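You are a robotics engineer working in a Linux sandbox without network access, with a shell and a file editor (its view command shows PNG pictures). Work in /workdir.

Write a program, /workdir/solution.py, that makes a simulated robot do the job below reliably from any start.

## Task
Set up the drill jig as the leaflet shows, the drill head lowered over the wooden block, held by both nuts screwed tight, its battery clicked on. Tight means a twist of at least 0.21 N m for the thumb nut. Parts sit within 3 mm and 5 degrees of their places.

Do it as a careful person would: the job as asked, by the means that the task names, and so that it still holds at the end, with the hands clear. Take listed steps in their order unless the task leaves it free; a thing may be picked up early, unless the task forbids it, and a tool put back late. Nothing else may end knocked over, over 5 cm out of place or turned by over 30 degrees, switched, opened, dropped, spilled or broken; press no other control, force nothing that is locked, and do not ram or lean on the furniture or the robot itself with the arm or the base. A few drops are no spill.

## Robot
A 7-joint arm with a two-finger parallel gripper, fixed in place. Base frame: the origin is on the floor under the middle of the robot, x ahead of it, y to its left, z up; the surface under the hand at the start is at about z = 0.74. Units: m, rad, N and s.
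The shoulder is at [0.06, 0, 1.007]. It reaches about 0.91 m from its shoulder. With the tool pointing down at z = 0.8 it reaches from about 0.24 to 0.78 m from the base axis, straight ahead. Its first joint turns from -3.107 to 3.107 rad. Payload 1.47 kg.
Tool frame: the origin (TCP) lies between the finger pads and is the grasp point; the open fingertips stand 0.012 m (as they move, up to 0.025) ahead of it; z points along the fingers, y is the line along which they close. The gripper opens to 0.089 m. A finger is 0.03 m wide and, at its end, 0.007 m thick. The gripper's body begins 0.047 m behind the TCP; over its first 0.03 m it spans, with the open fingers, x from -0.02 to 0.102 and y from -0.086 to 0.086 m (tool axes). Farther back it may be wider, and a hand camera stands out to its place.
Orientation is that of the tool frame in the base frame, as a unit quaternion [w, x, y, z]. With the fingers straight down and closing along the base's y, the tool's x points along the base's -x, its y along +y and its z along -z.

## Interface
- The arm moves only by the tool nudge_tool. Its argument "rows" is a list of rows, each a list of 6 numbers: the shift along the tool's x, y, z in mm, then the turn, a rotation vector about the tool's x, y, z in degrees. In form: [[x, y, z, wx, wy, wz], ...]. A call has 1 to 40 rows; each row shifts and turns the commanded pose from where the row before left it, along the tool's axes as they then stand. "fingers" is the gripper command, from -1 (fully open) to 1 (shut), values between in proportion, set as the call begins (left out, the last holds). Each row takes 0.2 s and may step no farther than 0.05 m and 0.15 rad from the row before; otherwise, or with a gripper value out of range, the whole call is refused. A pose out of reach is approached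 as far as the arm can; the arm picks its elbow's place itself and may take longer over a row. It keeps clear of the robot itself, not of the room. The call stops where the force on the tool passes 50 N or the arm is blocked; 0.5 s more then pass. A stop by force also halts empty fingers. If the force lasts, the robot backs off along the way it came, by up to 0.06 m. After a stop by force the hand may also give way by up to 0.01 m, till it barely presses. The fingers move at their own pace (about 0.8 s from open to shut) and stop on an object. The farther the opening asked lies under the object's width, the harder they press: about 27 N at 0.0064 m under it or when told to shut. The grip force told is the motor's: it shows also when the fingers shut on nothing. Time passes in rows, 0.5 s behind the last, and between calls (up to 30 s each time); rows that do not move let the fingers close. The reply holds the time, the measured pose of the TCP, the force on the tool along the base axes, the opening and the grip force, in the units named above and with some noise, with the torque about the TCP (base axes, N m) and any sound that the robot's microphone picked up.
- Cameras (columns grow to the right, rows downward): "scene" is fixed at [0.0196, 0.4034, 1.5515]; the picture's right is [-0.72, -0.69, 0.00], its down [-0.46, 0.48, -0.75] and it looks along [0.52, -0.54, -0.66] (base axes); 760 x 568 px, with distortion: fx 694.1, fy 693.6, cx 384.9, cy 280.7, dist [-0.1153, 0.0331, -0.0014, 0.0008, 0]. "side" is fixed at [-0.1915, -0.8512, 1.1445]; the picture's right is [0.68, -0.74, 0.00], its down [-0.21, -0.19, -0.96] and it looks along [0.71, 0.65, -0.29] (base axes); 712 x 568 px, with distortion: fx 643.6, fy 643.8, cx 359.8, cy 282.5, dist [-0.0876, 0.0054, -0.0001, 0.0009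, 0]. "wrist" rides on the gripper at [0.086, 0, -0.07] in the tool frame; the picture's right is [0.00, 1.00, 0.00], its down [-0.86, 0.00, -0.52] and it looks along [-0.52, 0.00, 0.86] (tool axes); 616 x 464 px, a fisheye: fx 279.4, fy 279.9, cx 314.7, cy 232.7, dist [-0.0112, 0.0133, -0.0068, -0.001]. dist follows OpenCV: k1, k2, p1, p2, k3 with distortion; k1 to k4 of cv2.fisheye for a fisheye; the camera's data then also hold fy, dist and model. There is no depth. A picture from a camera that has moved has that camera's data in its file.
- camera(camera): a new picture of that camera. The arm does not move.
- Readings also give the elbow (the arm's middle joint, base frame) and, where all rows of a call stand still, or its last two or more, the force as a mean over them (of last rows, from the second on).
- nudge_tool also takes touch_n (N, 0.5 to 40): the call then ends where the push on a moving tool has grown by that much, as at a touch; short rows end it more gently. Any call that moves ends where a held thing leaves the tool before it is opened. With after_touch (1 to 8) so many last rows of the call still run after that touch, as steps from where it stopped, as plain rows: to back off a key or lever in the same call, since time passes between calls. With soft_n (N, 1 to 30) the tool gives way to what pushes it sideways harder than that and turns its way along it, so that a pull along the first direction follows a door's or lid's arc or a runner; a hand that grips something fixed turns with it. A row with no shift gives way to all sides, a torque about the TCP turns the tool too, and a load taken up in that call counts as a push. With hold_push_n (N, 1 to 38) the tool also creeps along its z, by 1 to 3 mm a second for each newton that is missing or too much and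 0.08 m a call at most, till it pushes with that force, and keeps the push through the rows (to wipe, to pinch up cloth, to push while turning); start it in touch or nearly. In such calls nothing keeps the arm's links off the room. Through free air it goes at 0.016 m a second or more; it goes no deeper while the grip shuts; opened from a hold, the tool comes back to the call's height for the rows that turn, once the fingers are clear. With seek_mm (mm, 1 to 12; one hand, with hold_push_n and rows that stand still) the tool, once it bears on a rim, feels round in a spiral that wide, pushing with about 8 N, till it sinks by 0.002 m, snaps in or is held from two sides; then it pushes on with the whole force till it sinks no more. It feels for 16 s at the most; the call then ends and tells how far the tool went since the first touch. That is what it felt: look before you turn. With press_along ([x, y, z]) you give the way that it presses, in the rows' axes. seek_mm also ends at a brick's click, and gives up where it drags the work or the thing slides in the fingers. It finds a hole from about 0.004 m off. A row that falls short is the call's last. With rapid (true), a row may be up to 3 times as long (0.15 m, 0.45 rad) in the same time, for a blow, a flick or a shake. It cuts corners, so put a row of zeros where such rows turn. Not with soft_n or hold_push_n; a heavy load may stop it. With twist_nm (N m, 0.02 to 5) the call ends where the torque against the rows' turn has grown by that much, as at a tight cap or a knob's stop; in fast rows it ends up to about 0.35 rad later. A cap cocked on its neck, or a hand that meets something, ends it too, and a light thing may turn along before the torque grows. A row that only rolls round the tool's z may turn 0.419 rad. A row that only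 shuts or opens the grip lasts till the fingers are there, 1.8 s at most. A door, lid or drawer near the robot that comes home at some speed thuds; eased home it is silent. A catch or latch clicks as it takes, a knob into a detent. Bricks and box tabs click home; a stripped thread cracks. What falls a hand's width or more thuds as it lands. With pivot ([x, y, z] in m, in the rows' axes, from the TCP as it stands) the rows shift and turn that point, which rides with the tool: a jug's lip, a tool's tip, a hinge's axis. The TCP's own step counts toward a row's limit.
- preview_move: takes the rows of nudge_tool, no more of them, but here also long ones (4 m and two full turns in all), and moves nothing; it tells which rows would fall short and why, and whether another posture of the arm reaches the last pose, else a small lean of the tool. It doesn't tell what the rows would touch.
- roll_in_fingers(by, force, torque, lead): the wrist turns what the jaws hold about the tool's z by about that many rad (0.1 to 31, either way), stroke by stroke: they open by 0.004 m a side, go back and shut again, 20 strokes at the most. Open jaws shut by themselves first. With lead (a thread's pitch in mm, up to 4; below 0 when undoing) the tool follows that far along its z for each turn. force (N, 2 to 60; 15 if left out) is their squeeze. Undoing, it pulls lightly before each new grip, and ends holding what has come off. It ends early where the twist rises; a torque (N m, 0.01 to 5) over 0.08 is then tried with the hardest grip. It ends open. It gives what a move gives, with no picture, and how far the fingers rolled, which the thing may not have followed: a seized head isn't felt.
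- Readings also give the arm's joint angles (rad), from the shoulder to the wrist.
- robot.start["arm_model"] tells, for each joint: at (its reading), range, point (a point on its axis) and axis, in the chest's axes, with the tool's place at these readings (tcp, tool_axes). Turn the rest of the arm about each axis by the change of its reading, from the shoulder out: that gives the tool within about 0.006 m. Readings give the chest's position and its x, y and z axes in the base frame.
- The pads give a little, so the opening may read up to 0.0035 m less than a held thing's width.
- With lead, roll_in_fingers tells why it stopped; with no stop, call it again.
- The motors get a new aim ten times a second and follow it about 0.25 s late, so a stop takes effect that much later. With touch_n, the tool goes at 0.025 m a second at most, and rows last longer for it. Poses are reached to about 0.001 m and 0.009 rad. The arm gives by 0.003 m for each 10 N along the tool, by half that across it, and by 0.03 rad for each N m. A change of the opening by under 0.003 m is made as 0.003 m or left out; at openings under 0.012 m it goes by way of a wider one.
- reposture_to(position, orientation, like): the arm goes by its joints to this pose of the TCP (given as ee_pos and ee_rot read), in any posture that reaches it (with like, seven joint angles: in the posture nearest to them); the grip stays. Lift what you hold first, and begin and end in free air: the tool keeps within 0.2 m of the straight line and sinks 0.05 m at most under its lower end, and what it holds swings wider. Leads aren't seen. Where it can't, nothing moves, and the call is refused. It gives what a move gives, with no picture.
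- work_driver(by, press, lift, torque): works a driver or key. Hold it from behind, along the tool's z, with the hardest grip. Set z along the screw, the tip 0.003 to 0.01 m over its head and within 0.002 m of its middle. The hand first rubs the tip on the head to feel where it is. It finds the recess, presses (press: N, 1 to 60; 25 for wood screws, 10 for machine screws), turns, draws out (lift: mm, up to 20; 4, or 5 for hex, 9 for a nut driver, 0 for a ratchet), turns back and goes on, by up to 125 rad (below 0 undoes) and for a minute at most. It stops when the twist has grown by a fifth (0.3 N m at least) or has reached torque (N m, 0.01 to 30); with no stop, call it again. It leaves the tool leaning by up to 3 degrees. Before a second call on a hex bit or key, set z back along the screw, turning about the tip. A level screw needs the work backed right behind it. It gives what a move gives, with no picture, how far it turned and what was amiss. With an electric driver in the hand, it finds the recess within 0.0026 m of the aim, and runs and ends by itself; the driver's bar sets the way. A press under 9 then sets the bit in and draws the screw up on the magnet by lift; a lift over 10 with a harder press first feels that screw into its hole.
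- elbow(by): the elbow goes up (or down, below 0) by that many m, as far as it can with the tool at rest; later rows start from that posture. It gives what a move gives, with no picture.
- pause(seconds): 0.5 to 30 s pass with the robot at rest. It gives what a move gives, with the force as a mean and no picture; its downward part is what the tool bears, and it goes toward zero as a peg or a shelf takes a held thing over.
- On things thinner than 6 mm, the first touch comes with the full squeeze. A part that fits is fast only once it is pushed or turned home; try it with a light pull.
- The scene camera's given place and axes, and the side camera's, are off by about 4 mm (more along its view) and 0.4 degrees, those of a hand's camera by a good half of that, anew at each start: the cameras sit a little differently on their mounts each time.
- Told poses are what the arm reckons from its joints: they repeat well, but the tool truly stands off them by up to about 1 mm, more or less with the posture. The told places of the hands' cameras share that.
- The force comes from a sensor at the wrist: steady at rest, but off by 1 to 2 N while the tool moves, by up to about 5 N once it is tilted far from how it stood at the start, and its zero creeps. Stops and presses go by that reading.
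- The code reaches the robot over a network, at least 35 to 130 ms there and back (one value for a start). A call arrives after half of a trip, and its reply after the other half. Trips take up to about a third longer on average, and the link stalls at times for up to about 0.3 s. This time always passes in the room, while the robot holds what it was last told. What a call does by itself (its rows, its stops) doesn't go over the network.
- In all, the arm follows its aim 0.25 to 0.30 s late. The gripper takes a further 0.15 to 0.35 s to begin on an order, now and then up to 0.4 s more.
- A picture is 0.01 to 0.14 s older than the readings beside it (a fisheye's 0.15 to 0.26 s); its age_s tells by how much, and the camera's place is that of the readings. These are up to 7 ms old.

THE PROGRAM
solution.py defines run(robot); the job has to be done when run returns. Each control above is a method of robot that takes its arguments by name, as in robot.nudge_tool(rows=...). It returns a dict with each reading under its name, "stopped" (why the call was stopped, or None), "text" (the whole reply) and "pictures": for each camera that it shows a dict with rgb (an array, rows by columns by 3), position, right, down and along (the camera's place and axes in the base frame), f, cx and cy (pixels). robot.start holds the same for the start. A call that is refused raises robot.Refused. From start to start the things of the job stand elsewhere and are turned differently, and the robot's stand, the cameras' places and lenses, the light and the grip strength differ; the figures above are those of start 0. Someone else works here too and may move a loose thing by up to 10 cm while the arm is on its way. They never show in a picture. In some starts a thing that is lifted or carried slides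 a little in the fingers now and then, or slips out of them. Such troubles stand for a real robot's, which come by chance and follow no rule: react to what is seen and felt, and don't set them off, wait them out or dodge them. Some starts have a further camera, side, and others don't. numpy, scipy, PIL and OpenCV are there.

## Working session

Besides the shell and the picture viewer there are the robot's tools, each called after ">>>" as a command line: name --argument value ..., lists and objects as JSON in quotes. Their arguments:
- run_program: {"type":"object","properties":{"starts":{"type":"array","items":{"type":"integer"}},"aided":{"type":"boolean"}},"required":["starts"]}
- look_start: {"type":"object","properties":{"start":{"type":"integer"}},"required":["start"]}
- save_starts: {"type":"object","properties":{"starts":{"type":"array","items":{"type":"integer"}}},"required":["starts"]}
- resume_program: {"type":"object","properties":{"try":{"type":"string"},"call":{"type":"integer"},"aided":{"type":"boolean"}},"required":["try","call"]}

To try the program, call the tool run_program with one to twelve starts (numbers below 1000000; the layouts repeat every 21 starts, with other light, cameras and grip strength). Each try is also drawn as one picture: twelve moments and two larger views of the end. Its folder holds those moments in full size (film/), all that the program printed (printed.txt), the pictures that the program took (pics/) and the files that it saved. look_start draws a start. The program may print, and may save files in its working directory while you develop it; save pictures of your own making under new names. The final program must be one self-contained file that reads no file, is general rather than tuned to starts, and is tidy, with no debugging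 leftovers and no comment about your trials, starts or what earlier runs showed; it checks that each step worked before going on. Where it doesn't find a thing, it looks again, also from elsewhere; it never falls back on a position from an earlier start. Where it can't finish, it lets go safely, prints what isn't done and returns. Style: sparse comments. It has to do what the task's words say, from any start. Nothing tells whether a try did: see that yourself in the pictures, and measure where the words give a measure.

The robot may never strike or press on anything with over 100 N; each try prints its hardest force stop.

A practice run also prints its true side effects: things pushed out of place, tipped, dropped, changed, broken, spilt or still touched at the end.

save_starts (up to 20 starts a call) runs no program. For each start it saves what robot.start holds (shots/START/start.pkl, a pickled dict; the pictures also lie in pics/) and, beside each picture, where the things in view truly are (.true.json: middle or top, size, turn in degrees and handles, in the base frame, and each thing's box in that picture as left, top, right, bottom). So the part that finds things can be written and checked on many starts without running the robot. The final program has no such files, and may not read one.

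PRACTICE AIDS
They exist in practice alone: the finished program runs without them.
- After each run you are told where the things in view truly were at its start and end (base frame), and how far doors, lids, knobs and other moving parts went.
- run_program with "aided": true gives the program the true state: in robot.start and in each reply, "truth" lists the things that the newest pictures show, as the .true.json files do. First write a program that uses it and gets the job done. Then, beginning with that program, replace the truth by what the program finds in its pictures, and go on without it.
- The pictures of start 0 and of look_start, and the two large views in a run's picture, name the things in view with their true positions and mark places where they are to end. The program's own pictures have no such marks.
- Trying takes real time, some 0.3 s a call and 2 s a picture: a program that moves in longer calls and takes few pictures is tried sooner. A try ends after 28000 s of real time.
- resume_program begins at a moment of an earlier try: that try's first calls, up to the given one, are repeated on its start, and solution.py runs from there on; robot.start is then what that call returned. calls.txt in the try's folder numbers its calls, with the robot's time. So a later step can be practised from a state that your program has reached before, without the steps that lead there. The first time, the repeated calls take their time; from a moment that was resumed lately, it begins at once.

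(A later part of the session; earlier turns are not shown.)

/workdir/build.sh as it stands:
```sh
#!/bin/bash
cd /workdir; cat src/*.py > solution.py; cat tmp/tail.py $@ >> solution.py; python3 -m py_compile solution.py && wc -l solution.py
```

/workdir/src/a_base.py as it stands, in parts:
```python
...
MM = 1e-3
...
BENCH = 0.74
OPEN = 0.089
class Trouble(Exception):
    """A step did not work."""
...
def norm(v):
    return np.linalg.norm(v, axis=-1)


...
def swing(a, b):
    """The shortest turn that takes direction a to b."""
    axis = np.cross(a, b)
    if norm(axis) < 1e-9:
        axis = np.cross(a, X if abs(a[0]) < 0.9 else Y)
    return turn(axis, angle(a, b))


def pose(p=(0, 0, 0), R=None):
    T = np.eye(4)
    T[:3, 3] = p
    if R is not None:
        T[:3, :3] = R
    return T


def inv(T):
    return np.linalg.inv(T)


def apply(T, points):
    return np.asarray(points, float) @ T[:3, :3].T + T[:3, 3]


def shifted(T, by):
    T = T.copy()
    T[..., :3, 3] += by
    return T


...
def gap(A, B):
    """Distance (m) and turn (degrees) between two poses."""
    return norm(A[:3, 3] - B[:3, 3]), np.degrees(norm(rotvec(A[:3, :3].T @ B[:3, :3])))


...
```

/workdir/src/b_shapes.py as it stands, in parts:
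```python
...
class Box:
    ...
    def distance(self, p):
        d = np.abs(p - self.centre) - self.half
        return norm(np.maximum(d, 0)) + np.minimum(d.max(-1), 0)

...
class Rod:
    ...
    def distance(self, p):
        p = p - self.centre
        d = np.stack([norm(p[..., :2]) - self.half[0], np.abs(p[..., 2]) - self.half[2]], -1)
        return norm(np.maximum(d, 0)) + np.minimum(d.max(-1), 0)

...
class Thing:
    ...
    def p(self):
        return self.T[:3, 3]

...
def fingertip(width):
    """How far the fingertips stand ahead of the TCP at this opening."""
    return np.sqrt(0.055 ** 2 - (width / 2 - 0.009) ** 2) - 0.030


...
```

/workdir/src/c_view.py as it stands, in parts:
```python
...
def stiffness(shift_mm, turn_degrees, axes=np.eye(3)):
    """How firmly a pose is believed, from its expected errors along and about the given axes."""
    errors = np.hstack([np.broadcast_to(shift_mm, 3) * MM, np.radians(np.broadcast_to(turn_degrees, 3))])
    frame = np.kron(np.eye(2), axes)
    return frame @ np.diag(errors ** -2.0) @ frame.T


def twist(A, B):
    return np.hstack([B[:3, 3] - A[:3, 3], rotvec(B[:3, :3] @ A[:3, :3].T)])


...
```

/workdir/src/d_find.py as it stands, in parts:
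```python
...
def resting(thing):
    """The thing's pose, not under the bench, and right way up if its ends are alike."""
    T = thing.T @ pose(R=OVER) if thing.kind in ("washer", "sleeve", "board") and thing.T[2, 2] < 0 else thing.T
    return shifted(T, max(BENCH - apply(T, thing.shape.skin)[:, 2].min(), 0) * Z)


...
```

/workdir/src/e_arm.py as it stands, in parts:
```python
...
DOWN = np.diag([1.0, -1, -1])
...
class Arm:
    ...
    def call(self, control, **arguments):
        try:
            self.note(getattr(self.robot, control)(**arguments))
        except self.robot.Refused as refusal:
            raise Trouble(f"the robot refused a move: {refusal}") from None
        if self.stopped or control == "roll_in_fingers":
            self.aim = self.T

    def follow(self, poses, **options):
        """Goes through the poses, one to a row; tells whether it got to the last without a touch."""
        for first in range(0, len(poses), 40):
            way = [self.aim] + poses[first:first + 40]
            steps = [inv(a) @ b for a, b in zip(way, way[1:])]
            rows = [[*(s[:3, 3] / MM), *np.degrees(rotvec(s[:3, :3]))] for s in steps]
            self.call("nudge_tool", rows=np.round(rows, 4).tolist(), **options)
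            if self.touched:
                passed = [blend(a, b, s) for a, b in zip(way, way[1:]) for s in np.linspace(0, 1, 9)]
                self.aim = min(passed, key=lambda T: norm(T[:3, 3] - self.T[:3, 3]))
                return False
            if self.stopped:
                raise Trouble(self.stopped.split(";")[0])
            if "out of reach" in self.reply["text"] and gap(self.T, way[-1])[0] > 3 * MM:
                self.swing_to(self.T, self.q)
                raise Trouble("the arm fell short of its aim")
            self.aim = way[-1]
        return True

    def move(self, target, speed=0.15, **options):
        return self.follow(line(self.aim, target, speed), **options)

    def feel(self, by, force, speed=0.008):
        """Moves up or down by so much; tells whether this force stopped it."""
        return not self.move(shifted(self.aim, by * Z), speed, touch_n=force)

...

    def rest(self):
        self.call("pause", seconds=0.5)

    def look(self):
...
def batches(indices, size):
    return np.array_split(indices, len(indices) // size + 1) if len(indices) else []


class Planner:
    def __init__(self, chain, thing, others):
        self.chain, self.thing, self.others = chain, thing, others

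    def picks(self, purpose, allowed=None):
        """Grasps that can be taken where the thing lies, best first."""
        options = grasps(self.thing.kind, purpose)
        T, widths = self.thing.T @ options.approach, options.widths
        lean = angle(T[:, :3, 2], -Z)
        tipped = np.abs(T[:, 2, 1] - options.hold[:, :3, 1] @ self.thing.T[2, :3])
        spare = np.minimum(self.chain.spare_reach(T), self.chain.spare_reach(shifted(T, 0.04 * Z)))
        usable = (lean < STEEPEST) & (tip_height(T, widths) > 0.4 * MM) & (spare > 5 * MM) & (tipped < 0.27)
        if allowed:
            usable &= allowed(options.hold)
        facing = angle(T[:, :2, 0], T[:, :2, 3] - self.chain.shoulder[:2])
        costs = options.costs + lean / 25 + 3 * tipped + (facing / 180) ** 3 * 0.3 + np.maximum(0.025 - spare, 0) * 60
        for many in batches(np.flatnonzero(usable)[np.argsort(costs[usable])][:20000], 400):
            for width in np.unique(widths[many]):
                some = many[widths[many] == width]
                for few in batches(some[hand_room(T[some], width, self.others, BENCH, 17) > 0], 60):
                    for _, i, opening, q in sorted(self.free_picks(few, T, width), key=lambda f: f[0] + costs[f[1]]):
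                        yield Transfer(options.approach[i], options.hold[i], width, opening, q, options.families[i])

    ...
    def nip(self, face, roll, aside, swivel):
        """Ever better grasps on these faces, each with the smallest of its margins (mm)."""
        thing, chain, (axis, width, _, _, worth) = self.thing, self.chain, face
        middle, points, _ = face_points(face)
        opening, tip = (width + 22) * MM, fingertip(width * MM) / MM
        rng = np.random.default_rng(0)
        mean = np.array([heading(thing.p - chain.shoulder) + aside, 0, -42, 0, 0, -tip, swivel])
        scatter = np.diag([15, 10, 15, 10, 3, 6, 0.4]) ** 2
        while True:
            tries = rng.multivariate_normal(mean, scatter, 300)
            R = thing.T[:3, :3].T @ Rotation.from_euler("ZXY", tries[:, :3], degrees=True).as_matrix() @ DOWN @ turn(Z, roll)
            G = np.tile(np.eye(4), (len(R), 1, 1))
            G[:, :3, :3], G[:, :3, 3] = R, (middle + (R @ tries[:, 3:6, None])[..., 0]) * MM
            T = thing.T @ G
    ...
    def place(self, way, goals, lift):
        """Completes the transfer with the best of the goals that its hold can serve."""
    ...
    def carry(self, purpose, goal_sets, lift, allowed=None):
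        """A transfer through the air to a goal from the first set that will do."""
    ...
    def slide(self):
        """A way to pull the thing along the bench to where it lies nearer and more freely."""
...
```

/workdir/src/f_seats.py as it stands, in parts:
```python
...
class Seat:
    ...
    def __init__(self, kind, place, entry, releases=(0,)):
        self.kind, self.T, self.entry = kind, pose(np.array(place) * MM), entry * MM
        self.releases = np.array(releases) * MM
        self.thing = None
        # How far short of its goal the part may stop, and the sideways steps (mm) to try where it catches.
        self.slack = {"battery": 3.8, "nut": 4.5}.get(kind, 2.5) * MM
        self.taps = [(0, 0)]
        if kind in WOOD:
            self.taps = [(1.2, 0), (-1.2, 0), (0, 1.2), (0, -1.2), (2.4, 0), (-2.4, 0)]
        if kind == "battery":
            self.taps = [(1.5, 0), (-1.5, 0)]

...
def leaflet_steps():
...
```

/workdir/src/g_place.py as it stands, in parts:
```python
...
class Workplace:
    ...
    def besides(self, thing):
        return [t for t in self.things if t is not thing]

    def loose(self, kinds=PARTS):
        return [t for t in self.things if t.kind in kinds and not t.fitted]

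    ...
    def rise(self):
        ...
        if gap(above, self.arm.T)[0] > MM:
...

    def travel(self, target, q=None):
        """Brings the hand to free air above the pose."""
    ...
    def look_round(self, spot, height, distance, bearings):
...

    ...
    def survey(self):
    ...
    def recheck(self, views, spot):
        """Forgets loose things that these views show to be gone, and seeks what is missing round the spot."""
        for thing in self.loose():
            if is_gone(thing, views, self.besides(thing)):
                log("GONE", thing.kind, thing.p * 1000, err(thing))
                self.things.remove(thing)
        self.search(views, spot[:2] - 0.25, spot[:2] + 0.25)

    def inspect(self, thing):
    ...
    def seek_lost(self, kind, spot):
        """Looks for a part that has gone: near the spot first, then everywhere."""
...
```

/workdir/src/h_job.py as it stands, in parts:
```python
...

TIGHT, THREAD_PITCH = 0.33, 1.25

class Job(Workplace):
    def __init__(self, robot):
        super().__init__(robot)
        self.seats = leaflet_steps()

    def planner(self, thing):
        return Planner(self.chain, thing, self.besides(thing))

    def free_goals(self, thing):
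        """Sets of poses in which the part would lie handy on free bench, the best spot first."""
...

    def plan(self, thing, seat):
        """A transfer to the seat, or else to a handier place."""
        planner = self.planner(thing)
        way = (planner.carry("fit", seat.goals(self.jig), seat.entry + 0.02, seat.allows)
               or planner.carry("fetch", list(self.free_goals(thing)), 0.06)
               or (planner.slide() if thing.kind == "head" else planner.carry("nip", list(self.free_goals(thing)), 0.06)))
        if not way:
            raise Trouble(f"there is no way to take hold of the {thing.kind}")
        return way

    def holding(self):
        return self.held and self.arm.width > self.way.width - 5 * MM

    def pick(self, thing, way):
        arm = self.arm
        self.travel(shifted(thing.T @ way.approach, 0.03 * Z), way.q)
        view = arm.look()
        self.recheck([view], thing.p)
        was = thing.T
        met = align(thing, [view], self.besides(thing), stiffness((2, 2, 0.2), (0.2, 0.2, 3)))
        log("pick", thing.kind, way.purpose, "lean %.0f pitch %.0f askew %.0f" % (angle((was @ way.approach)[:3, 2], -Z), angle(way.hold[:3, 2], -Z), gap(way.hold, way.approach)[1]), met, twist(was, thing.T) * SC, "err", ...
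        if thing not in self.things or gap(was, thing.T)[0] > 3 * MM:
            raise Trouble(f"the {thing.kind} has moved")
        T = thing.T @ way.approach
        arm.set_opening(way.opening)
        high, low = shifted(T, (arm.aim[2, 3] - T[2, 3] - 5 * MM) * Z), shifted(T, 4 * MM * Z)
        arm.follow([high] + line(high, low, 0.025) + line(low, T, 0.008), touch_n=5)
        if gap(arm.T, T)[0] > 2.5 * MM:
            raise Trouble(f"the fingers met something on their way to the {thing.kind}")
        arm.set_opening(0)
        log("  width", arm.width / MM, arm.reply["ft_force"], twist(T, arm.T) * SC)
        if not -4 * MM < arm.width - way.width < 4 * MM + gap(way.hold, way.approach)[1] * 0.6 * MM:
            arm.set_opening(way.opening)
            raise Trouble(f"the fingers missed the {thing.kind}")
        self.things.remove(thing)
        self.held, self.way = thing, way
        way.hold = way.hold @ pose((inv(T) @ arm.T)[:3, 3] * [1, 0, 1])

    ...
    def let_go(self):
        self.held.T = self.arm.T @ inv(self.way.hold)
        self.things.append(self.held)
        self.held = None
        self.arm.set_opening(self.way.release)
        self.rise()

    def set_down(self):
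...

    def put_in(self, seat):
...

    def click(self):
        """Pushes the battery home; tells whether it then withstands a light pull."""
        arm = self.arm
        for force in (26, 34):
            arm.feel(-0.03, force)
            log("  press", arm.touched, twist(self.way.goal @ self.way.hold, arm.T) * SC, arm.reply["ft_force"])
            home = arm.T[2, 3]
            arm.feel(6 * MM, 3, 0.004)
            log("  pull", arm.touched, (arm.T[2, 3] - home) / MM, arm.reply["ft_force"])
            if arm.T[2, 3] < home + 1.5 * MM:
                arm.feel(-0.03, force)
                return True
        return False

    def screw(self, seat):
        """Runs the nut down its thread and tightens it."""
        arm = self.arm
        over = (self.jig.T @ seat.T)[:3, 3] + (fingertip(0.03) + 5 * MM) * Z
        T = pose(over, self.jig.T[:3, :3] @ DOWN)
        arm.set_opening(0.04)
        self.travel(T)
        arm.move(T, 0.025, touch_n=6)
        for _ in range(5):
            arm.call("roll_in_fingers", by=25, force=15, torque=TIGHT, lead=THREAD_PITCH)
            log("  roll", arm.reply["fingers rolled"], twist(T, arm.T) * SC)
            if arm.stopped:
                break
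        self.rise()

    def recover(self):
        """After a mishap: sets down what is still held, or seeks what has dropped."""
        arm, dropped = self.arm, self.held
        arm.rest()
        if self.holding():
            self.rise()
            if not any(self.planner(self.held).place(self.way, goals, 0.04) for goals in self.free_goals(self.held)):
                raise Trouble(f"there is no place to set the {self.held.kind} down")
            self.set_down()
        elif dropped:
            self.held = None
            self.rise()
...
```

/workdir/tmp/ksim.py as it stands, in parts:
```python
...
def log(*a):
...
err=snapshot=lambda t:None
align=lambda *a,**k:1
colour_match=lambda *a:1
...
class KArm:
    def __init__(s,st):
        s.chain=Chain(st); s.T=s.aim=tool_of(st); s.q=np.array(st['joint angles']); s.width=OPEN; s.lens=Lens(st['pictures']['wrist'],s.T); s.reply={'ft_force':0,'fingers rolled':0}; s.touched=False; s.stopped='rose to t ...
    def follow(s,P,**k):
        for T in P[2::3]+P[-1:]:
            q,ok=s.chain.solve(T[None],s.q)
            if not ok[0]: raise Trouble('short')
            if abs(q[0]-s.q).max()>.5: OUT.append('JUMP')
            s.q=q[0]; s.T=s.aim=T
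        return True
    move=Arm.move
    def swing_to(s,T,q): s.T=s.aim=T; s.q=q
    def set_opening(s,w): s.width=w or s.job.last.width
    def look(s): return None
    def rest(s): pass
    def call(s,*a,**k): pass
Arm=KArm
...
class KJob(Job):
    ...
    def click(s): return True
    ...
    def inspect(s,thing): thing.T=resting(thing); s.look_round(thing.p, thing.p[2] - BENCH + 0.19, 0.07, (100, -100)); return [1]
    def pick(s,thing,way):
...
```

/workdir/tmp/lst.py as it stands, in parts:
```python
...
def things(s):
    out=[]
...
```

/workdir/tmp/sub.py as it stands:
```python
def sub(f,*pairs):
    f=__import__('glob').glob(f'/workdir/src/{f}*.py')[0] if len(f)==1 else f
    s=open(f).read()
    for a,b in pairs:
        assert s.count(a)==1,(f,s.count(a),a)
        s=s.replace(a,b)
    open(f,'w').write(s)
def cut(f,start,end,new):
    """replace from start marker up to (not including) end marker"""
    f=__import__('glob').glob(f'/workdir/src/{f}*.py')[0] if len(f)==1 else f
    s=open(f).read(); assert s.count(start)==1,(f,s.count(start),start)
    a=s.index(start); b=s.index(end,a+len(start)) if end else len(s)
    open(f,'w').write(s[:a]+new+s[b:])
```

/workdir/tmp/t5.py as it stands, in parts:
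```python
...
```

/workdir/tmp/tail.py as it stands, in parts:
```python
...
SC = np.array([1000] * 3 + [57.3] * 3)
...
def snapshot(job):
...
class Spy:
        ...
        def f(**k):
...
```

```bash
cd /workdir && export OMP_NUM_THREADS=1 OPENBLAS_NUM_THREADS=1 && cat > tmp/e.py <<'E'
from sub import *
sub('e',('''        if self.stopped or control == "roll_in_fingers":
            self.aim = self.T
''','''        if self.stopped:
            self.aim = self.T
'''),
('''    def rest(self):''','''    def roll(self, by, **options):
        """Turns what stands between the fingers; gives how far they rolled."""
        self.call("roll_in_fingers", by=by, **options)
        self.aim, self.opening = self.T, self.width
        return self.reply["fingers rolled"]

    def rest(self):'''),
('''        self.call("pause", seconds=0.5)
''','''        """Waits a moment; gives the upward force on the tool."""
        self.call("pause", seconds=0.5)
        return self.reply.get("mean force", self.reply["ft_force"])[2]
'''),
('''    def __init__(self, chain, thing, others):
        self.chain, self.thing, self.others = chain, thing, others
''','''    def __init__(self, chain, thing, others, failed):
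        self.chain, self.thing, self.others, self.failed = chain, thing, others, failed
'''),
('''        for many in batches(np.flatnonzero(usable)''','''        for F in self.failed:
            alike = np.abs(T[:, :3, 1] @ F[:3, 1]) * (T[:, :3, 2] @ F[:3, 2]).clip(0)
            costs += 2 * alike ** 8 * np.exp(-norm(T[:, :3, 3] - F[:3, 3]) / 0.02)
        for many in batches(np.flatnonzero(usable)'''),
("rng = np.random.default_rng(0)","rng = np.random.default_rng(len(self.failed))"),
)
sub('h',('''        self.seats = leaflet_steps()
''','''        self.seats = leaflet_steps()
        self.failed_grasps = []
'''),("Planner(self.chain, thing, self.besides(thing))","Planner(self.chain, thing, self.besides(thing), self.failed_grasps)"),
('''        arm.set_opening(way.opening)
        high, low =''','''        self.failed_grasps.append(T)
        arm.set_opening(way.opening)
        high, low ='''),
('''        self.things.remove(thing)
        self.held, self.way = thing, way
''','''        self.failed_grasps.pop()
        self.things.remove(thing)
        self.held, self.way = thing, way
'''),
('''        self.held.T = self.arm.T @ inv(self.way.hold)
        self.things.append(self.held)
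''','''        self.held.T = self.arm.T @ inv(self.way.hold)
        self.held.T = resting(self.held)
        self.things.append(self.held)
'''),
)
cut('h','    def plan(self','    def holding','''    def plan_handier(self, thing):
        """A transfer to a place and pose from which the part is easier to take."""
        planner, goals = self.planner(thing), list(self.free_goals(thing))
        return planner.carry("fetch", goals, 0.06) or (
            planner.slide() if thing.kind == "head" else planner.carry("nip", goals, 0.06))

    def plan(self, thing, seat):
        """What to move next and how: the part to its seat or to a handier place, or else a neighbour out of its way."""
        way = self.planner(thing).carry("fit", seat.goals(self.jig), seat.entry + 0.02, seat.allows)
        if way:
            return thing, way
        apart = {other: other.distance(apply(thing.T, thing.shape.skin), 0.2).min() for other in self.loose()}
        for other in sorted(apart, key=lambda other: (other is not thing, apart[other]))[:3]:
            way = apart[other] < 0.15 and (other is thing or self.inspect(other)) and self.plan_handier(other)
            if way:
                return other, way
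        raise Trouble(f"there is no way to take hold of the {thing.kind}")

''')
cut('h','    def click(self)',None,'''    def click(self):
        """Pushes the battery home; tells whether it clicked, or else withstands a light pull."""
        arm = self.arm
        for force in (26, 34):
            arm.feel(-0.03, force)
            log("  press", arm.touched, twist(self.way.goal @ self.way.hold, arm.T) * SC, arm.reply["ft_force"])
            snapped, home = "snap" in str(arm.reply.get("heard")), arm.T
            slack = arm.rest()
            for by in np.arange(1, 7) * MM:
                arm.move(shifted(home, by * Z))
                pull = slack - arm.rest()
                log("  pull", by / MM, (arm.T[2, 3] - home[2, 3]) / MM, slack, pull)
                if pull > 3.5:
                    break
            arm.move(home)
            if snapped or pull > 3.5:
                return True
        return False

    def carry_out(self, thing, way, seat):
        arm = self.arm
        self.pick(thing, way)
        if way.purpose == "slide":
            arm.move(way.goal @ way.hold, 0.025, touch_n=15)
            self.let_go()
        elif arm.feel(0.02, 18, 0.025):
            self.let_go()
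            raise Trouble(f"the {thing.kind} is stuck")
        elif way.purpose == "fit":
            self.put_in(seat)
        else:
            self.set_down()

    def is_seated(self, thing, seat, height=0.0):
        """Looks whether the part sits this high over its seat; if it does not, it is left where it is seen."""
        T, others = shifted(self.jig.T @ seat.T, height * Z), self.besides(thing)
        for second_look in (False, True):
            views = self.look_round(T[:3, 3], T[2, 3] - BENCH + 0.17, 0.1, (0, 180)) if second_look else [self.arm.look()]
            fits = []
            for by in np.arange(-height, min(seat.entry, 0.04) + 4 * MM, 3.75 * MM):
                seen = Thing(thing.kind, shifted(T, by * Z))
                score = align(seen, views, others, stiffness((0.7, 0.7, 2), 2), (2, 1.5, 1, 0.7))
                fits.append((score + colour_match(seen, views, others) + 0.12 * (gap(seen.T, T)[0] < 2.5 * MM), seen.T))
            score, thing.T = max(fits, key=lambda fit: fit[0])
            log("  seated", score, twist(T, thing.T) * SC, "-true", err(Thing(thing.kind, T)), np.array([f[0] for f in fits]))
            if score > 0.8 and gap(thing.T, T)[0] < 2.5 * MM:
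                thing.T = T
                return True
        return False

    def screw(self, seat):
        """Runs the nut down its thread until it is tight."""
        arm, left = self.arm, NUT_TRAVEL
        low = (self.jig.T @ seat.T)[:3, 3] + (fingertip(0.03) - 2 * MM) * Z
        for _ in range(3):
            arm.set_opening(0.04)
            self.travel(pose(low + left * Z, self.jig.T[:3, :3] @ DOWN))
            for _ in range(4):
                arm.move(pose(low + left * Z, swing(arm.aim[:3, 2], -Z) @ arm.aim[:3, :3]), 0.025, touch_n=6)
                rolled = arm.roll(25, torque=TIGHT, lead=THREAD_PITCH)
                left = max(left - rolled / (2 * np.pi) * THREAD_PITCH * MM, 0)
                log("  roll", rolled, (arm.T[:3, 3] - low) / MM, arm.reply["torque"])
                if arm.stopped:
                    break
            tight = "rose to the torque" in arm.stopped
            self.rise()
            if self.is_seated(seat.thing, seat) and tight:
                return
            left = np.clip(seat.thing.p[2] - (self.jig.T @ seat.T)[2, 3], 0, NUT_TRAVEL)
        raise Trouble("a nut would not screw tight")

    def free_hand(self):
        """After a mishap: sets down what is still held, and forgets what has dropped; gives the spot where it did."""
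        arm, spot = self.arm, None
        if self.held:
            arm.rest()
            if self.holding():
                self.rise()
                if not any(self.planner(self.held).place(self.way, goals, 0.04) for goals in self.free_goals(self.held)):
                    raise Trouble(f"there is no place to set the {self.held.kind} down")
                self.set_down()
            else:
                self.held, spot = None, arm.T[:3, 3]
        self.rise()
        arm.set_opening(OPEN)
        return spot

    def fit(self, seat):
        spot, why = None, f"the {seat.kind} would not stay in its place"
        for _ in range(10):
            try:
                dropped = self.free_hand()
                if dropped is not None or not self.loose([seat.kind]):
                    self.seek_lost(seat.kind, spot if dropped is None else dropped)
                if not self.loose([seat.kind]):
                    raise Trouble(f"no {seat.kind} is to be seen")
                thing = min(self.loose([seat.kind]), key=lambda t: norm(t.p - self.chain.shoulder))
                spot = thing.p
                if not self.inspect(thing):
                    continue
                thing, way = self.plan(thing, seat)
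                self.carry_out(thing, way, seat)
                spot = thing.p
                if way.purpose == "fit" and self.is_seated(thing, seat, NUT_TRAVEL * (seat.kind == "nut")):
                    thing.fitted, seat.thing = True, thing
                    return
            except Trouble as trouble:
                log("TROUBLE", trouble)
                snapshot(self)
                why = trouble
        raise Trouble(why)

    def work(self):
        self.survey()
        for seat in self.seats:
            self.fit(seat)
            if seat.kind == "nut":
                self.screw(seat)
            seat.done = True

    def withdraw(self):
        self.free_hand()
        self.travel(self.home)


def run(robot):
    job = Job(robot)
    for stage in (job.work, job.withdraw):
        try:
            stage()
        except Trouble as trouble:
            print(f"Stopped: {trouble}.")
    undone = [seat.kind for seat in job.seats if not seat.done]
    print("Not done: " + ", ".join(undone) + "." if undone else "The drill jig is set up.")
''')
sub('h',("TIGHT, THREAD_PITCH = 0.33, 1.25","TIGHT, THREAD_PITCH, NUT_TRAVEL = 0.33, 1.25, 7.5 * MM"),("        self.failed_grasps = []\n","        self.home, self.failed_grasps = self.arm.T, []\n"))
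sub('tmp/ksim.py',("    move=Arm.move\n","    move=Arm.move; feel=Arm.feel\n"))
E
python3 tmp/e.py; (timeout 550 python3 tmp/ksim.py 6 8 13 > tmp/k1.txt 2>&1 &) ; timeout 550 python3 tmp/ksim.py 7 19 > tmp/k2.txt 2>&1; cat tmp/k1.txt tmp/k2.txt; ./build.sh
```

```text
6 boa:8/8/0 blo:15/15/0 [sp9 l30 [-0.4  1.2 -0.   0.7 -0.   1.1 -1.6]] heaF:7/90/7 hea:30/60/0 bat:8/8/0
8 boa:8/8/0 blo:15/15/0 bat:23/23/0
13 pin:8/8/0 boa:8/8/0 blo:15/15/0 hea:38/38/0 was:4/38/0 was:8/8/0 nut:30/30/0 bat:23/23/0
7 boa:8/8/0 blo:15/15/0 hea:68/23/0 was:1/38/0 [sp5 l30 [-1.1  1.6  1.   0.6 -0.1  0.3 -0.8]] nutN:59/59/0 (43s)
19 boa:8/8/0 blo:15/15/0 hea:15/15/0
1772 solution.py
```

```bash
cd /workdir && sed -i 's/        self.thing = None$/        self.thing, self.done = None, False/' src/f_seats.py && ./build.sh
```

```text
1772 solution.py
```

>>> run_program --starts '[22,23,25,28,36,38]' --aided true

```text
start 22: the program ran to its end; ended at 1178 s after 494 calls; force stops 0; side effects: none; picture: runs/014_start22/film.png
truly, at the start (base frame, m): waste board middle [0.411, -0.192, 0.746], turned -63.0 degrees; wooden block middle [0.416, 0.066, 0.749], turned 111.0 degrees; stop pin middle [0.654, -0.287, 0.764], turned -129.0 degrees; depth sleeve middle [0.615, 0.08, 0.797], turned -90.0 degrees; thick washer middle [0.531, -0.482, 0.756], turned -89.0 degrees; stop pin middle [0.612, -0.285, 0.764], turned -131.0 degrees; depth sleeve middle [0.615, 0.02, 0.797], turned -90.0 degrees; thick washer middle [0.516, -0.55, 0.755], turned -110.0 degrees; small drill head middle [0.61, -0.555, 0.827], turned -90.0 degrees; thumb nut middle [0.412, -0.481, 0.748], turned -95.0 degrees; thumb nut middle [0.438, -0.636, 0.748], turned -91.0 degrees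; battery pack middle [0.73, -0.559, 0.757], turned -49.0 degrees
truly, at the end (base frame, m): waste board middle [0.534, -0.3, 0.762], turned -90.0 degrees; wooden block middle [0.536, -0.301, 0.777], turned 90.0 degrees; stop pin middle [0.502, -0.336, 0.768], turned -141.0 degrees; depth sleeve middle [0.535, -0.379, 0.805], turned -140.0 degrees; thick washer middle [0.535, -0.223, 0.875], turned -165.0 degrees; stop pin middle [0.502, -0.265, 0.768], turned -65.0 degrees; depth sleeve middle [0.535, -0.222, 0.805], turned -120.0 degrees; thick washer middle [0.535, -0.378, 0.875], turned -10.0 degrees; small drill head middle [0.535, -0.3, 0.862], turned -90.0 degrees; thumb nut middle [0.535, -0.222, 0.886], turned -91.0 degrees; thumb nut middle [0.535, -0.378, 0.886], turned -72.0 degrees; battery pack middle [0.54, -0.299, 0.948], turned 5.0 degrees
The drill jig is set up.

start 23: the program ran to its end; ended at 964 s after 419 calls; force stops 0; side effects: none; picture: runs/014_start23/film.png
truly, at the start (base frame, m): waste board middle [0.77, 0.206, 0.746], turned 110.0 degrees; wooden block middle [0.756, -0.061, 0.749], turned -109.0 degrees; stop pin middle [0.689, -0.281, 0.764], turned 136.0 degrees; depth sleeve middle [0.665, 0.18, 0.797], turned -90.0 degrees; thick washer middle [0.565, -0.386, 0.758], turned -84.0 degrees; stop pin middle [0.506, -0.216, 0.764], turned -46.0 degrees; depth sleeve middle [0.665, 0.12, 0.797], turned -90.0 degrees; thick washer middle [0.569, -0.476, 0.75], turned -96.0 degrees; small drill head middle [0.66, -0.455, 0.827], turned -90.0 degrees; thumb nut middle [0.389, -0.371, 0.748], turned 26.0 degrees; thumb nut middle [0.472, -0.483, 0.748], turned 60.0 degrees; battery pack middle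 [0.366, -0.472, 0.757], turned -103.0 degrees
truly, at the end (base frame, m): waste board middle [0.585, -0.2, 0.762], turned 90.0 degrees; wooden block middle [0.586, -0.201, 0.777], turned -90.0 degrees; stop pin middle [0.552, -0.235, 0.768], turned 131.0 degrees; depth sleeve middle [0.585, -0.278, 0.805], turned -133.0 degrees; thick washer middle [0.585, -0.122, 0.875], turned -84.0 degrees; stop pin middle [0.552, -0.165, 0.768], turned 46.0 degrees; depth sleeve middle [0.585, -0.122, 0.805], turned -120.0 degrees; thick washer middle [0.585, -0.278, 0.875], turned -78.0 degrees; small drill head middle [0.585, -0.2, 0.862], turned -90.0 degrees; thumb nut middle [0.585, -0.122, 0.886], turned 27.0 degrees; thumb nut middle [0.585, -0.278, 0.886], turned 48.0 degrees; battery pack middle [0.585, -0.2, 0.946], turned -90.0 degrees
The drill jig is set up.

start 25: the program ran to its end; ended at 588 s after 355 calls; force stops 0; side effects: dj head is still touched; picture: runs/014_start25/film.png
truly, at the start (base frame, m): waste board middle [0.693, -0.183, 0.746], turned 172.0 degrees; wooden block middle [0.422, 0.24, 0.749], turned 23.0 degrees; stop pin middle [0.473, 0.022, 0.764], turned 7.0 degrees; depth sleeve middle [0.615, 0.28, 0.797], turned -90.0 degrees; thick washer middle [0.52, -0.285, 0.758], turned -90.0 degrees; stop pin middle [0.508, -0.239, 0.75], turned -50.0 degrees; depth sleeve middle [0.615, 0.22, 0.797], turned -90.0 degrees; thick washer middle [0.511, -0.352, 0.754], turned -86.0 degrees; small drill head middle [0.678, -0.45, 0.763], turned -41.0 degrees; thumb nut middle [0.499, -0.41, 0.756], turned 163.0 degrees; thumb nut middle [0.46, -0.357, 0.748], turned 65.0 degrees; battery pack middle [0.421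, -0.218, 0.757], turned 135.0 degrees
truly, at the end (base frame, m): waste board middle [0.535, -0.1, 0.762], turned 90.0 degrees; wooden block middle [0.535, -0.1, 0.777], turned -90.0 degrees; stop pin middle [0.502, -0.065, 0.768], turned 71.0 degrees; depth sleeve middle [0.535, -0.178, 0.805], turned -134.0 degrees; thick washer middle [0.52, -0.285, 0.758], turned -90.0 degrees; stop pin middle [0.502, -0.135, 0.768], turned 51.0 degrees; depth sleeve middle [0.535, -0.022, 0.805], turned -120.0 degrees; thick washer middle [0.511, -0.352, 0.754], turned -86.0 degrees; small drill head middle [0.411, 0.231, 0.788], turned 120.0 degrees; thumb nut middle [0.499, -0.41, 0.756], turned 163.0 degrees; thumb nut middle [0.46, -0.357, 0.748], turned 65.0 degrees; battery pack middle [0.421, -0.218, 0.757], turned 135.0 degrees; leaflet middle [0.889, 0.131, 0.873], turned -111.0 degrees
Stopped: there is no place to set the head down.
Stopped: there is no place to set the head down.
Not done: head, washer, washer, nut, nut, battery.

start 28: the program ran to its end; ended at 1022 s after 430 calls; force stops 0; side effects: none; picture: runs/014_start28/film.png
truly, at the start (base frame, m): waste board middle [0.421, 0.01, 0.746], turned 24.0 degrees; wooden block middle [0.45, 0.151, 0.749], turned 3.0 degrees; stop pin middle [0.652, -0.204, 0.764], turned -179.0 degrees; depth sleeve middle [0.615, 0.18, 0.797], turned -90.0 degrees; thick washer middle [0.529, -0.388, 0.757], turned -99.0 degrees; stop pin middle [0.674, -0.104, 0.764], turned 29.0 degrees; depth sleeve middle [0.615, 0.12, 0.797], turned -90.0 degrees; thick washer middle [0.522, -0.433, 0.758], turned -89.0 degrees; small drill head middle [0.687, -0.426, 0.763], turned -163.0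 degrees; thumb nut middle [0.5, -0.513, 0.756], turned -57.0 degrees; thumb nut middle [0.675, -0.613, 0.748], turned 14.0 degrees; battery pack middle [0.401, -0.358, 0.757], turned 104.0 degrees
truly, at the end (base frame, m): waste board middle [0.535, -0.201, 0.762], turned -90.0 degrees; wooden block middle [0.535, -0.2, 0.777], turned -90.0 degrees; stop pin middle [0.502, -0.235, 0.768], turned 174.0 degrees; depth sleeve middle [0.535, -0.278, 0.805], turned -134.0 degrees; thick washer middle [0.535, -0.122, 0.875], turned -109.0 degrees; stop pin middle [0.502, -0.165, 0.768], turned 74.0 degrees; depth sleeve middle [0.535, -0.122, 0.805], turned -122.0 degrees; thick washer middle [0.535, -0.279, 0.875], turned -113.0 degrees; small drill head middle [0.535, -0.201, 0.862], turned -90.0 degrees; thumb nut middle [0.535, -0.122, 0.886], turned -51.0 degrees; thumb nut middle [0.535, -0.278, 0.886], turned 76.0 degrees; battery pack middle [0.535, -0.201, 0.946], turned 90.0 degrees
The drill jig is set up.

start 36: the program ran to its end; ended at 188 s after 109 calls; force stops 0; side effects: dj waste is still touched; picture: runs/014_start36/film.png
truly, at the start (base frame, m): waste board middle [0.72, -0.09, 0.746], turned 109.0 degrees; wooden block middle [0.709, 0.317, 0.749], turned -78.0 degrees; stop pin middle [0.73, 0.074, 0.764], turned 153.0 degrees; depth sleeve middle [0.665, 0.23, 0.797], turned -90.0 degrees; thick washer middle [0.569, -0.337, 0.758], turned -68.0 degrees; stop pin middle [0.6, 0.077, 0.764], turned -171.0 degrees; depth sleeve middle [0.665, 0.17, 0.797], turned -90.0 degrees; thick washer middle [0.559, -0.382, 0.756], turned -90.0 degrees; small drill head middle [0.724, -0.519, 0.763], turned -72.0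 degrees; thumb nut middle [0.54, -0.449, 0.752], turned 163.0 degrees; thumb nut middle [0.591, -0.502, 0.756], turned -114.0 degrees; battery pack middle [0.775, -0.263, 0.757], turned -140.0 degrees
truly, at the end (base frame, m): waste board middle [0.585, -0.151, 0.917], turned 90.0 degrees; wooden block middle [0.709, 0.317, 0.749], turned -78.0 degrees; stop pin middle [0.552, -0.185, 0.768], turned 109.0 degrees; depth sleeve middle [0.665, 0.23, 0.797], turned -90.0 degrees; thick washer middle [0.569, -0.337, 0.758], turned -68.0 degrees; stop pin middle [0.552, -0.116, 0.768], turned -113.0 degrees; depth sleeve middle [0.665, 0.17, 0.797], turned -90.0 degrees; thick washer middle [0.559, -0.382, 0.756], turned -90.0 degrees; small drill head middle [0.724, -0.519, 0.763], turned -72.0 degrees; thumb nut middle [0.54, -0.449, 0.752], turned 163.0 degrees; thumb nut middle [0.591, -0.502, 0.756], turned -114.0 degrees; battery pack middle [0.775, -0.263, 0.757], turned -140.0 degrees; leaflet middle [0.933, 0.062, 0.873], turned -81.0 degrees
Stopped: there is no place to set the board down.
Stopped: there is no place to set the board down.
Not done: board, block, sleeve, sleeve, head, washer, washer, nut, nut, battery.

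start 38: the program ran to its end; ended at 1299 s after 524 calls; force stops 0; side effects: none; picture: runs/014_start38/film.png
truly, at the start (base frame, m): waste board middle [0.732, 0.012, 0.746], turned -177.0 degrees; wooden block middle [0.306, 0.066, 0.749], turned 112.0 degrees; stop pin middle [0.546, 0.106, 0.764], turned 98.0 degrees; depth sleeve middle [0.615, 0.18, 0.797], turned -90.0 degrees; thick washer middle [0.52, -0.385, 0.758], turned -90.0 degrees; stop pin middle [0.678, -0.313, 0.764], turned -164.0 degrees; depth sleeve middle [0.615, 0.12, 0.797], turned -90.0 degrees; thick washer middle [0.529, -0.481, 0.75], turned -86.0 degrees; small drill head middle [0.765, -0.468, 0.763], turned -112.0 degrees; thumb nut middle [0.36, -0.31, 0.748], turned 70.0 degrees; thumb nut middle [0.407, -0.395, 0.748], turned -8.0 degrees; battery pack middle [0.548, -0.337, 0.757], turned 92.0 degrees
truly, at the end (base frame, m): waste board middle [0.535, -0.201, 0.762], turned 90.0 degrees; wooden block middle [0.535, -0.201, 0.777], turned 90.0 degrees; stop pin middle [0.502, -0.166, 0.768], turned 154.0 degrees; depth sleeve middle [0.535, -0.278, 0.805], turned -135.0 degrees; thick washer middle [0.535, -0.122, 0.875], turned -65.0 degrees; stop pin middle [0.502, -0.235, 0.768], turned -168.0 degrees; depth sleeve middle [0.535, -0.122, 0.805], turned -122.0 degrees; thick washer middle [0.534, -0.278, 0.875], turned -68.0 degrees; small drill head middle [0.535, -0.2, 0.862], turned -90.0 degrees; thumb nut middle [0.535, -0.122, 0.886], turned 75.0 degrees; thumb nut middle [0.535, -0.278, 0.886], turned -24.0 degrees; battery pack middle [0.535, -0.2, 0.946], turned 90.0 degrees
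The drill jig is set up.
```

```bash
cd /workdir; for s in 22 23 25 28 36 38; do echo == $s; grep -E "TROUBLE|REFUSED|GONE|search|SEEK|SLID|left the|SOUND|cpu" runs/014_start$s/log.txt | cut -c1-150 | uniq -f1 | sed 's/stopped in row [0-9]*: it sank and bears again, or is held from/sank/'; done; grep -n "inspect battery" -A60 runs/014_start22/log.txt | cut -c1-150 | tail -42
```

```text
== 22
234/49/387s   SLID
239/49/396s   SEEK sank t [-0.75  0.16 -2.27 -0.34 -0.39  0.02]
263/54/432s   SLID
399/76/1007s   SEEK  [ 1.18  3.87  3.89  0.26 -0.27  0.5 ]
401/76/1025s   SEEK  [ 0.3   1.1   3.99  0.36 -0.16 -1.8 ]
457/84/1096s   SLID
464/84/1122s   SEEK  [ 1.63  2.98  3.95 -0.03 -0.29  0.21]
466/84/1140s   SEEK  [ 0.4   1.2   3.95  0.25 -0.3  -1.06]
494/85/1178s cpu 203.19
== 23
209/43/332s   SLID
324/63/515s   SEEK  [ 2.37 -1.56 -1.05  1.47  1.21  0.4 ]
397/75/934s   SLID
400/75/941s SOUND heard snap
419/78/964s cpu 124.2
== 25
248/50/444s REFUSED reposture_to it found no way there; nothing moved
248/50/444s TROUBLE the robot refused a move: it found no way there; nothing moved
273/54/478s REFUSED reposture_to it found no way there; nothing moved
273/54/478s TROUBLE the robot refused a move: it found no way there; nothing moved
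298/58/512s REFUSED reposture_to it found no way there; nothing moved
298/58/512s TROUBLE the robot refused a move: it found no way there; nothing moved
323/62/546s REFUSED reposture_to it found no way there; nothing moved
323/62/546s TROUBLE the robot refused a move: it found no way there; nothing moved
348/66/579s REFUSED reposture_to it found no way there; nothing moved
348/66/579s TROUBLE the robot refused a move: it found no way there; nothing moved
352/67/583s   SLID
352/67/583s TROUBLE the head has slid too far in the fingers
353/67/586s TROUBLE there is no place to set the head down
355/67/588s cpu 146.94
== 28
95/23/166s GONE board [420.59   9.36 746.04] [-43.4  43.4   0. ]
95/23/166s search board [(array([464.  , -34.72, 745.75]), 1.76, array([-0. , -0.7, -0.3]))]
95/23/166s TROUBLE the board has moved
412/78/998s   SEEK sank t [-3.18 -1.29  0.19  0.14 -0.01  0.15]
414/78/1002s SOUND heard snap
430/79/1022s cpu 168.5
== 36
99/24/174s   SLID
99/24/174s TROUBLE the board has slid too far in the fingers
100/24/176s TROUBLE there is no place to set the board down
109/24/188s cpu 86.83
== 38
204/43/363s TROUBLE the fingers missed the head
289/60/626s GONE head [ 728.8  -300.69  763.11] [ -8.2 -56.7   0.1]
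289/60/626s search head [(array([ 736.74, -243.3 ,  763.8 ]), 1.35, array([-0.3,  0.7,  0.8]))]
327/67/691s REFUSED reposture_to it found no way there; nothing moved
327/67/691s TROUBLE the robot refused a move: it found no way there; nothing moved
512/99/1285s SOUND heard snap
524/100/1299s cpu 451.36
100-396/76/987s   down True [ 0.58 -0.23  3.98 -0.11 -0.05 -0.05] [-0.5, 0.7, -0.1]
101-398/76/990s   down True [ 0.68 -0.03  4.09  0.   -0.05 -0.06] [-0.7, 0.6, 0.3]
102-399/76/1007s   SEEK  [ 1.18  3.87  3.89  0.26 -0.27  0.5 ]
103-400/76/1008s   down True [-0.1   0.5   4.09 -0.03 -0.05 -0.63] [-0.2, -0.1, 3.0]
104-401/76/1025s   SEEK  [ 0.3   1.1   3.99  0.36 -0.16 -1.8 ]
105-402/76/1027s   down True [ 0.2  -0.4   3.99 -0.29 -0.16  0.88] [-0.8, -0.1, 3.1]
106-406/77/1030s   held [ 0.02 -0.22 -0.05  0.08  0.46 -0.08] prior err [-2.3  0.5 -1.8] err [-2.3  0.7 -1.7]
107-408/77/1034s   down True [ 0.68  0.07  3.78  0.02 -0.16  0.29] [-0.7, 0.7, 0.2]
108-409/77/1038s   press True [ 0.98 -0.03  2.28  0.02 -0.51  0.17] [-1.3, 1.4, 0.6]
109-412/77/1040s   pull 1.0 0.8 0.23 1.51
110-414/77/1042s   pull 2.0 1.5 0.23 1.55
111-416/77/1044s   pull 3.0 2.3 0.23 1.59
112-418/77/1046s   pull 4.0 3.7 0.23 1.52
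113-420/77/1048s   pull 5.0 4.6 0.23 1.49
114-422/77/1050s   pull 6.0 5.4 0.23 1.62
115-424/77/1056s   press False [ 4.88 -1.73 -6.62  0.37 -2.11  0.27] [-3.2, 2.4, 27.1]
116-427/77/1059s   pull 1.0 0.6 27.04 27.58
117-432/78/1063s   seated 1.06 [ 0.78  0.66 -3.52  4.78 -1.5   0.61] -true [-6.8  2.1 -2.5] [1.06 0.6  0.72]
118-439/80/1071s   seated 0.82 [ 0.67 -0.84  7.84  0.44  0.93 -0.11] -true [-6.8  2.1 -2.5] [0.6  0.66 0.82]
119:446/82/1079s inspect battery 0.91 [ 0.74 -0.45 -4.28  6.22  2.96  0.12] err [-5.4  0.8  1.1]
120-449/83/1084s pick battery fit lean 8 pitch 0 askew 0 0.25 [ 2.16 -0.39 -0.06  0.03 -0.   -0.44] err [-3.3  0.4  1. ]
121-452/83/1091s   width 42.0 [-0.8, 0.6, -0.3] [ 0.09  0.06  0.34 -0.19  0.02  0.18]
122-457/84/1096s   held [ 1.8  -0.01  2.12  0.22  5.69 -0.19] prior err [-3.9 -0.4  1. ] err [-2.1 -0.4 -1.2]
123-457/84/1096s   SLID
124-459/84/1100s   down True [ 0.23 -0.32  4.35 -0.15 -0.18 -0.01] [-0.4, 0.3, 0.3]
125-461/84/1103s   down True [ 0.23 -0.62  4.34 -0.15 -0.18 -0.01] [-0.7, 0.6, 0.0]
126-463/84/1105s   down True [ 0.93 -0.32  4.35 -0.04 -0.18 -0.13] [-0.8, 0.6, 0.1]
127-464/84/1122s   SEEK  [ 1.63  2.98  3.95 -0.03 -0.29  0.21]
128-465/84/1124s   down True [ 0.    0.    4.05 -0.04 -0.18 -0.02] [-0.9, 0.5, 3.6]
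129-466/84/1140s   SEEK  [ 0.4   1.2   3.95  0.25 -0.3  -1.06]
130-467/84/1142s   down True [ 0.1  -0.8   3.75  0.24 -0.63  0.89] [-1.1, 0.2, 3.9]
131-468/84/1146s   press True [ 2.23  5.08 -3.25  0.59 -0.52  1.1 ] [-1.1, 0.8, -1.4]
132-471/84/1149s   pull 1.0 2.5 -1.32 -0.42
133-473/84/1151s   pull 2.0 3.6 -1.32 -0.32
134-475/84/1152s   pull 3.0 4.9 -1.32 -0.27
135-477/84/1154s   pull 4.0 5.8 -1.32 -0.17
136-479/84/1156s   pull 5.0 6.7 -1.32 -0.14
137-481/84/1158s   pull 6.0 7.5 -1.32 -0.23
138-483/84/1164s   press False [ 4.23  2.98 -9.05  0.46 -1.89  3.18] [-7.7, 4.6, 30.9]
139-486/84/1167s   pull 1.0 2.6 30.83 31.99
140-491/85/1171s   seated 1.16 [ 1.27 -0.16  0.7   0.86 -1.26  1.62] -true [-4.8 -0.9 -2.5] [1.16 0.89 0.75]
141-494/85/1178s cpu 203.19
```

```bash
cd /workdir && grep -A11 -m1 "inspect battery" runs/014_start22/log.txt | cut -c1-150; for s in 22 23 25 36; do echo == $s; grep -B1 "SLID" runs/014_start$s/log.txt | grep held | cut -c1-150; done; grep -A7 -m1 "inspect head" runs/014_start25/log.txt | cut -c1-150; grep -A28 -m1 "inspect head" runs/014_start38/log.txt | cut -c1-140; sed -i "s/for name in .*/for name in sys.argv[1:]:/; /for a in sorted/d" tmp/t5.py; python3 tmp/t5.py 014_start25 014_start38 | cut -c1-200 | sed -n '1p;$p'
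```

```text
355/70/892s inspect battery 1.24 [-0.33  0.31  0.07 -0.02 -0.    0.54] err [ 0.1 -0.1  0.7]
358/71/924s pick battery nip lean 35 pitch 35 askew 0 0.21 [-0.32 -0.03  0.09  0.   -0.01  0.09] err [-0.2 -0.1  0.8]
361/71/931s   width 42.3 [-0.6, 0.0, 0.0] [-0.22 -0.32 -0.05  0.2  -0.21 -0.19]
368/72/944s   held [ 2.77 -0.03  1.72  0.88  9.38 -1.35] prior err [1.2 1.7 2. ] err [-1.1 -0.6  2.2]
368/72/944s   SLID
370/72/948s   down True [-0.3   0.15  9.19 -0.11  0.02 -0.08] [-0.9, 0.7, -1.1]
379/74/959s inspect battery 1.31 [ 1.68  1.07 -4.55  0.07 -5.33 88.07] err [ 0.3  0.2 -0.6]
382/75/964s pick battery fit lean 5 pitch 0 askew 0 0.22 [ 0.58 -0.03  0.06 -0.03 -0.01 -0.08] err [0.9 0.2 1.4]
385/75/971s   width 42.0 [-1.0, 1.4, 2.7] [ 0.05 -0.17  0.25  0.2  -0.11 -0.09]
392/76/980s   held [-2.09 -0.23  3.24  0.04  6.71  0.07] prior err [-0.3  0.1  1.1] err [-2.3  0.3 -2.2]
392/76/980s   SLID
394/76/985s   down True [-0.12  0.17  4.08  0.    0.07 -0.06] [-0.8, 0.7, 0.0]
== 22
234/49/387s   held [ -0.43   0.04  -0.21  -0.05 -12.45  -0.04] prior err [-0.3 -0.3  0.3] err [-0.6  0.1  0.2]
263/54/432s   held [-1.68  0.28  1.07 -0.   -7.11  0.01] prior err [0.2 0.2 0.5] err [-0.2 -0.7 -1.3]
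266/55/435s   held [ 3.77  0.24 -3.3   0.02  1.79  0.01] prior err [ 0.1 -0.4 -2.1] err [ 1.2 -0.4  2.8]
331/66/693s   held [ 0.43  0.2  -0.31 -0.    4.67  0.01] prior err [-0.1 -0.2  0.5] err [-0.  -0.6  0.9]
368/72/944s   held [ 2.77 -0.03  1.72  0.88  9.38 -1.35] prior err [1.2 1.7 2. ] err [-1.1 -0.6  2.2]
392/76/980s   held [-2.09 -0.23  3.24  0.04  6.71  0.07] prior err [-0.3  0.1  1.1] err [-2.3  0.3 -2.2]
457/84/1096s   held [ 1.8  -0.01  2.12  0.22  5.69 -0.19] prior err [-3.9 -0.4  1. ] err [-2.1 -0.4 -1.2]
== 23
209/43/332s   held [-0.14 -0.25  3.47  0.1   0.7  -0.01] prior err [-0.8  0.6  3.3] err [-0.8  0.9 -0.2]
319/63/491s   held [ 0.79 -0.16  2.21 -0.03  2.44  0.01] prior err [-0.2  1.   3.8] err [0.6 0.9 1.5]
397/75/934s   held [-0.24 -0.21  4.72 -0.05  0.49  0.1 ] prior err [-0.6  0.2  4.6] err [-0.8  0.4 -0.1]
== 25
352/67/583s   held [ 0.71 -0.1  -0.14  0.13  8.69 -0.19] prior err [-0.8 -0.8 -0. ] err [-0.3 -0.4 -0.3]
== 36
99/24/174s   held [-0.66 -0.41 -1.95  0.84 -2.09  0.7 ] prior err [-0.7  0.3 -0.8] err [-0.1  0.7  1.1]
198/42/341s inspect head 1.32 [ 0.01 -0.03 -0.39  0.05  0.06 -0.02] err [ 0.1 -1.  -0. ]
201/43/367s pick head slide lean 22 pitch 90 askew 0 0.47 [-0.02 -0.01 -0.02  0.07  0.23 -0.06] err [ 0. -1.  0.]
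204/43/376s   width 18.0 [0.1, 0.9, 0.8] [ 0.51 -0.26 -0.   -0.07 -0.18  0.3 ]
215/45/394s inspect head 1.33 [-0.15 -0.26 -0.56  0.06  0.24 -0.09] err [ 0.3  0.1 -0.1]
218/46/400s pick head fetch lean 0 pitch 90 askew 0 0.45 [-0.32  0.48 -0.17 -0.05  0.02 -0.06] err [-0.1  0.6 -0.1]
221/46/407s   width 49.9 [-1.0, 0.2, 1.6] [ 0.18  0.21  0.49  0.19 -0.04  0.05]
227/47/414s   held [-0.55  0.21 -0.46  0.09 -0.22  0.07] prior err [-0.3 -0.1  0.3] err [-0.7 -0.5  0.8]
229/47/419s   down True [ 0.05  0.07  4.69 -0.06  0.22 -0.2 ] [0.0, -0.3, -4.8]
197/42/325s inspect head 1.4 [-0.32 -0.02  0.17  0.04  0.06 -0.05] err [-0.1  0.9 -0.4]
200/43/355s pick head slide lean 30 pitch 120 askew 0 0.46 [-0.16 -0.33 -0.19  0.04  0.08  0.02] err [-0.3  0.6 -0.2]
203/43/361s   width 28.0 [0.0, 0.3, 0.3] [ 0.25  0.51 -0.68 -0.12 -0.17 -0.22]
204/43/363s TROUBLE the fingers missed the head
212/45/371s inspect head 1.41 [ 0.19  0.18 -0.55 -0.03 -0.09  0.03] err [-0.1  0.8 -0.7]
215/46/403s pick head slide lean 30 pitch 120 askew 0 0.47 [-0.27 -0.08 -0.19 -0.03  0.1   0.  ] err [-0.3  0.7 -0.2]
218/46/410s   width 28.0 [-0.2, -0.3, 0.3] [ 0.1   0.12 -0.56  0.02 -0.05  0.01]
219/46/411s TROUBLE the fingers missed the head
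227/48/420s inspect head 1.39 [ 0.26 -0.01 -0.17  0.03 -0.08 -0.05] err [-0.1  0.7 -0.3]
230/49/454s pick head slide lean 31 pitch 120 askew 7 0.43 [ 0.09  0.17 -0.15 -0.04  0.07  0.03] err [ 0.   0.9 -0.1]
233/49/460s   width 28.7 [-1.0, -0.2, 0.2] [ 0.09  0.07  0.98  0.09 -0.21  0.08]
234/49/461s TROUBLE the fingers missed the head
242/51/470s inspect head 1.41 [-0.12 -0.08 -0.38  0.03 -0.08 -0.06] err [-0.1  0.8 -0.5]
245/52/503s pick head slide lean 31 pitch 120 askew 7 0.47 [ 0.01 -0.01 -0.2  -0.04  0.05 -0.03] err [-0.1  0.8 -0.2]
248/52/510s   width 28.7 [-1.3, 0.1, 0.5] [ 0.22 -0.13 -0.01  0.16  0.02  0.04]
249/52/512s TROUBLE the fingers missed the head
257/54/520s inspect head 1.4 [ 0.06  0.1  -0.44  0.04 -0.05  0.13] err [-0.   0.9 -0.6]
260/55/552s pick head slide lean 30 pitch 120 askew 0 0.43 [-0.31  0.1  -0.23 -0.06  0.05 -0.05] err [-0.4  1.  -0.2]
263/55/559s   width 28.7 [-1.1, 0.1, -0.3] [ 0.26 -0.04 -0.81  0.11 -0.26  0.06]
264/55/561s TROUBLE the fingers missed the head
272/57/569s inspect head 1.4 [ 0.43 -0.12 -0.28  0.07 -0.05 -0.13] err [ 0.1  0.8 -0.5]
275/58/602s pick head slide lean 38 pitch 127 askew 14 0.41 [ 0.06  0.14 -0.23  0.1   0.12 -0.01] err [ 0.1  1.  -0.2]
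278/58/608s   width 16.8 [-1.9, -1.6, 2.2] [-0.1  -0.67  0.47 -0.04 -0.12 -0.17]
289/60/626s GONE head [ 728.8  -300.69  763.11] [ -8.2 -56.7   0.1]
289/60/626s search head [(array([ 736.74, -243.3 ,  763.8 ]), 1.35, array([-0.3,  0.7,  0.8]))]
295/62/638s inspect head 1.35 [ 0.23  0.06 -0.78  0.04 -0.02 -0.01] err [-0.   0.8  0. ]
298/63/644s pick head fetch lean 22 pitch 112 askew 0 0.42 [ 0.47  0.12 -0.02 -0.05  0.05  0.04] err [0.4 0.9 0. ]
301/63/651s   width 50.0 [-0.3, 0.5, -0.2] [ 0.29  0.15 -0.44  0.08  0.1  -0.27]
307/64/661s   held [-0.49  0.3  -0.04 -0.02  0.76  0.11] prior err [-0.1 -0.1  0.9] err [-0.6  0.1  0.8]
014_start25 248 it found no way there; nothing moved [-0.41 -0.34 -0.12  2.75 -0.78 -0.66  0.37] [ 0.52 -0.1   1.09] from [0.54 0.48 0.03 1.67 0.01 1.39 0.04]
014_start38 327 it found no way there; nothing moved [-0.47 -0.3   0.    2.48  1.92  0.43 -2.2 ] [ 0.53 -0.2   1.03] from [0.25 0.32 0.02 2.16 0.54 1.   0.69]
```

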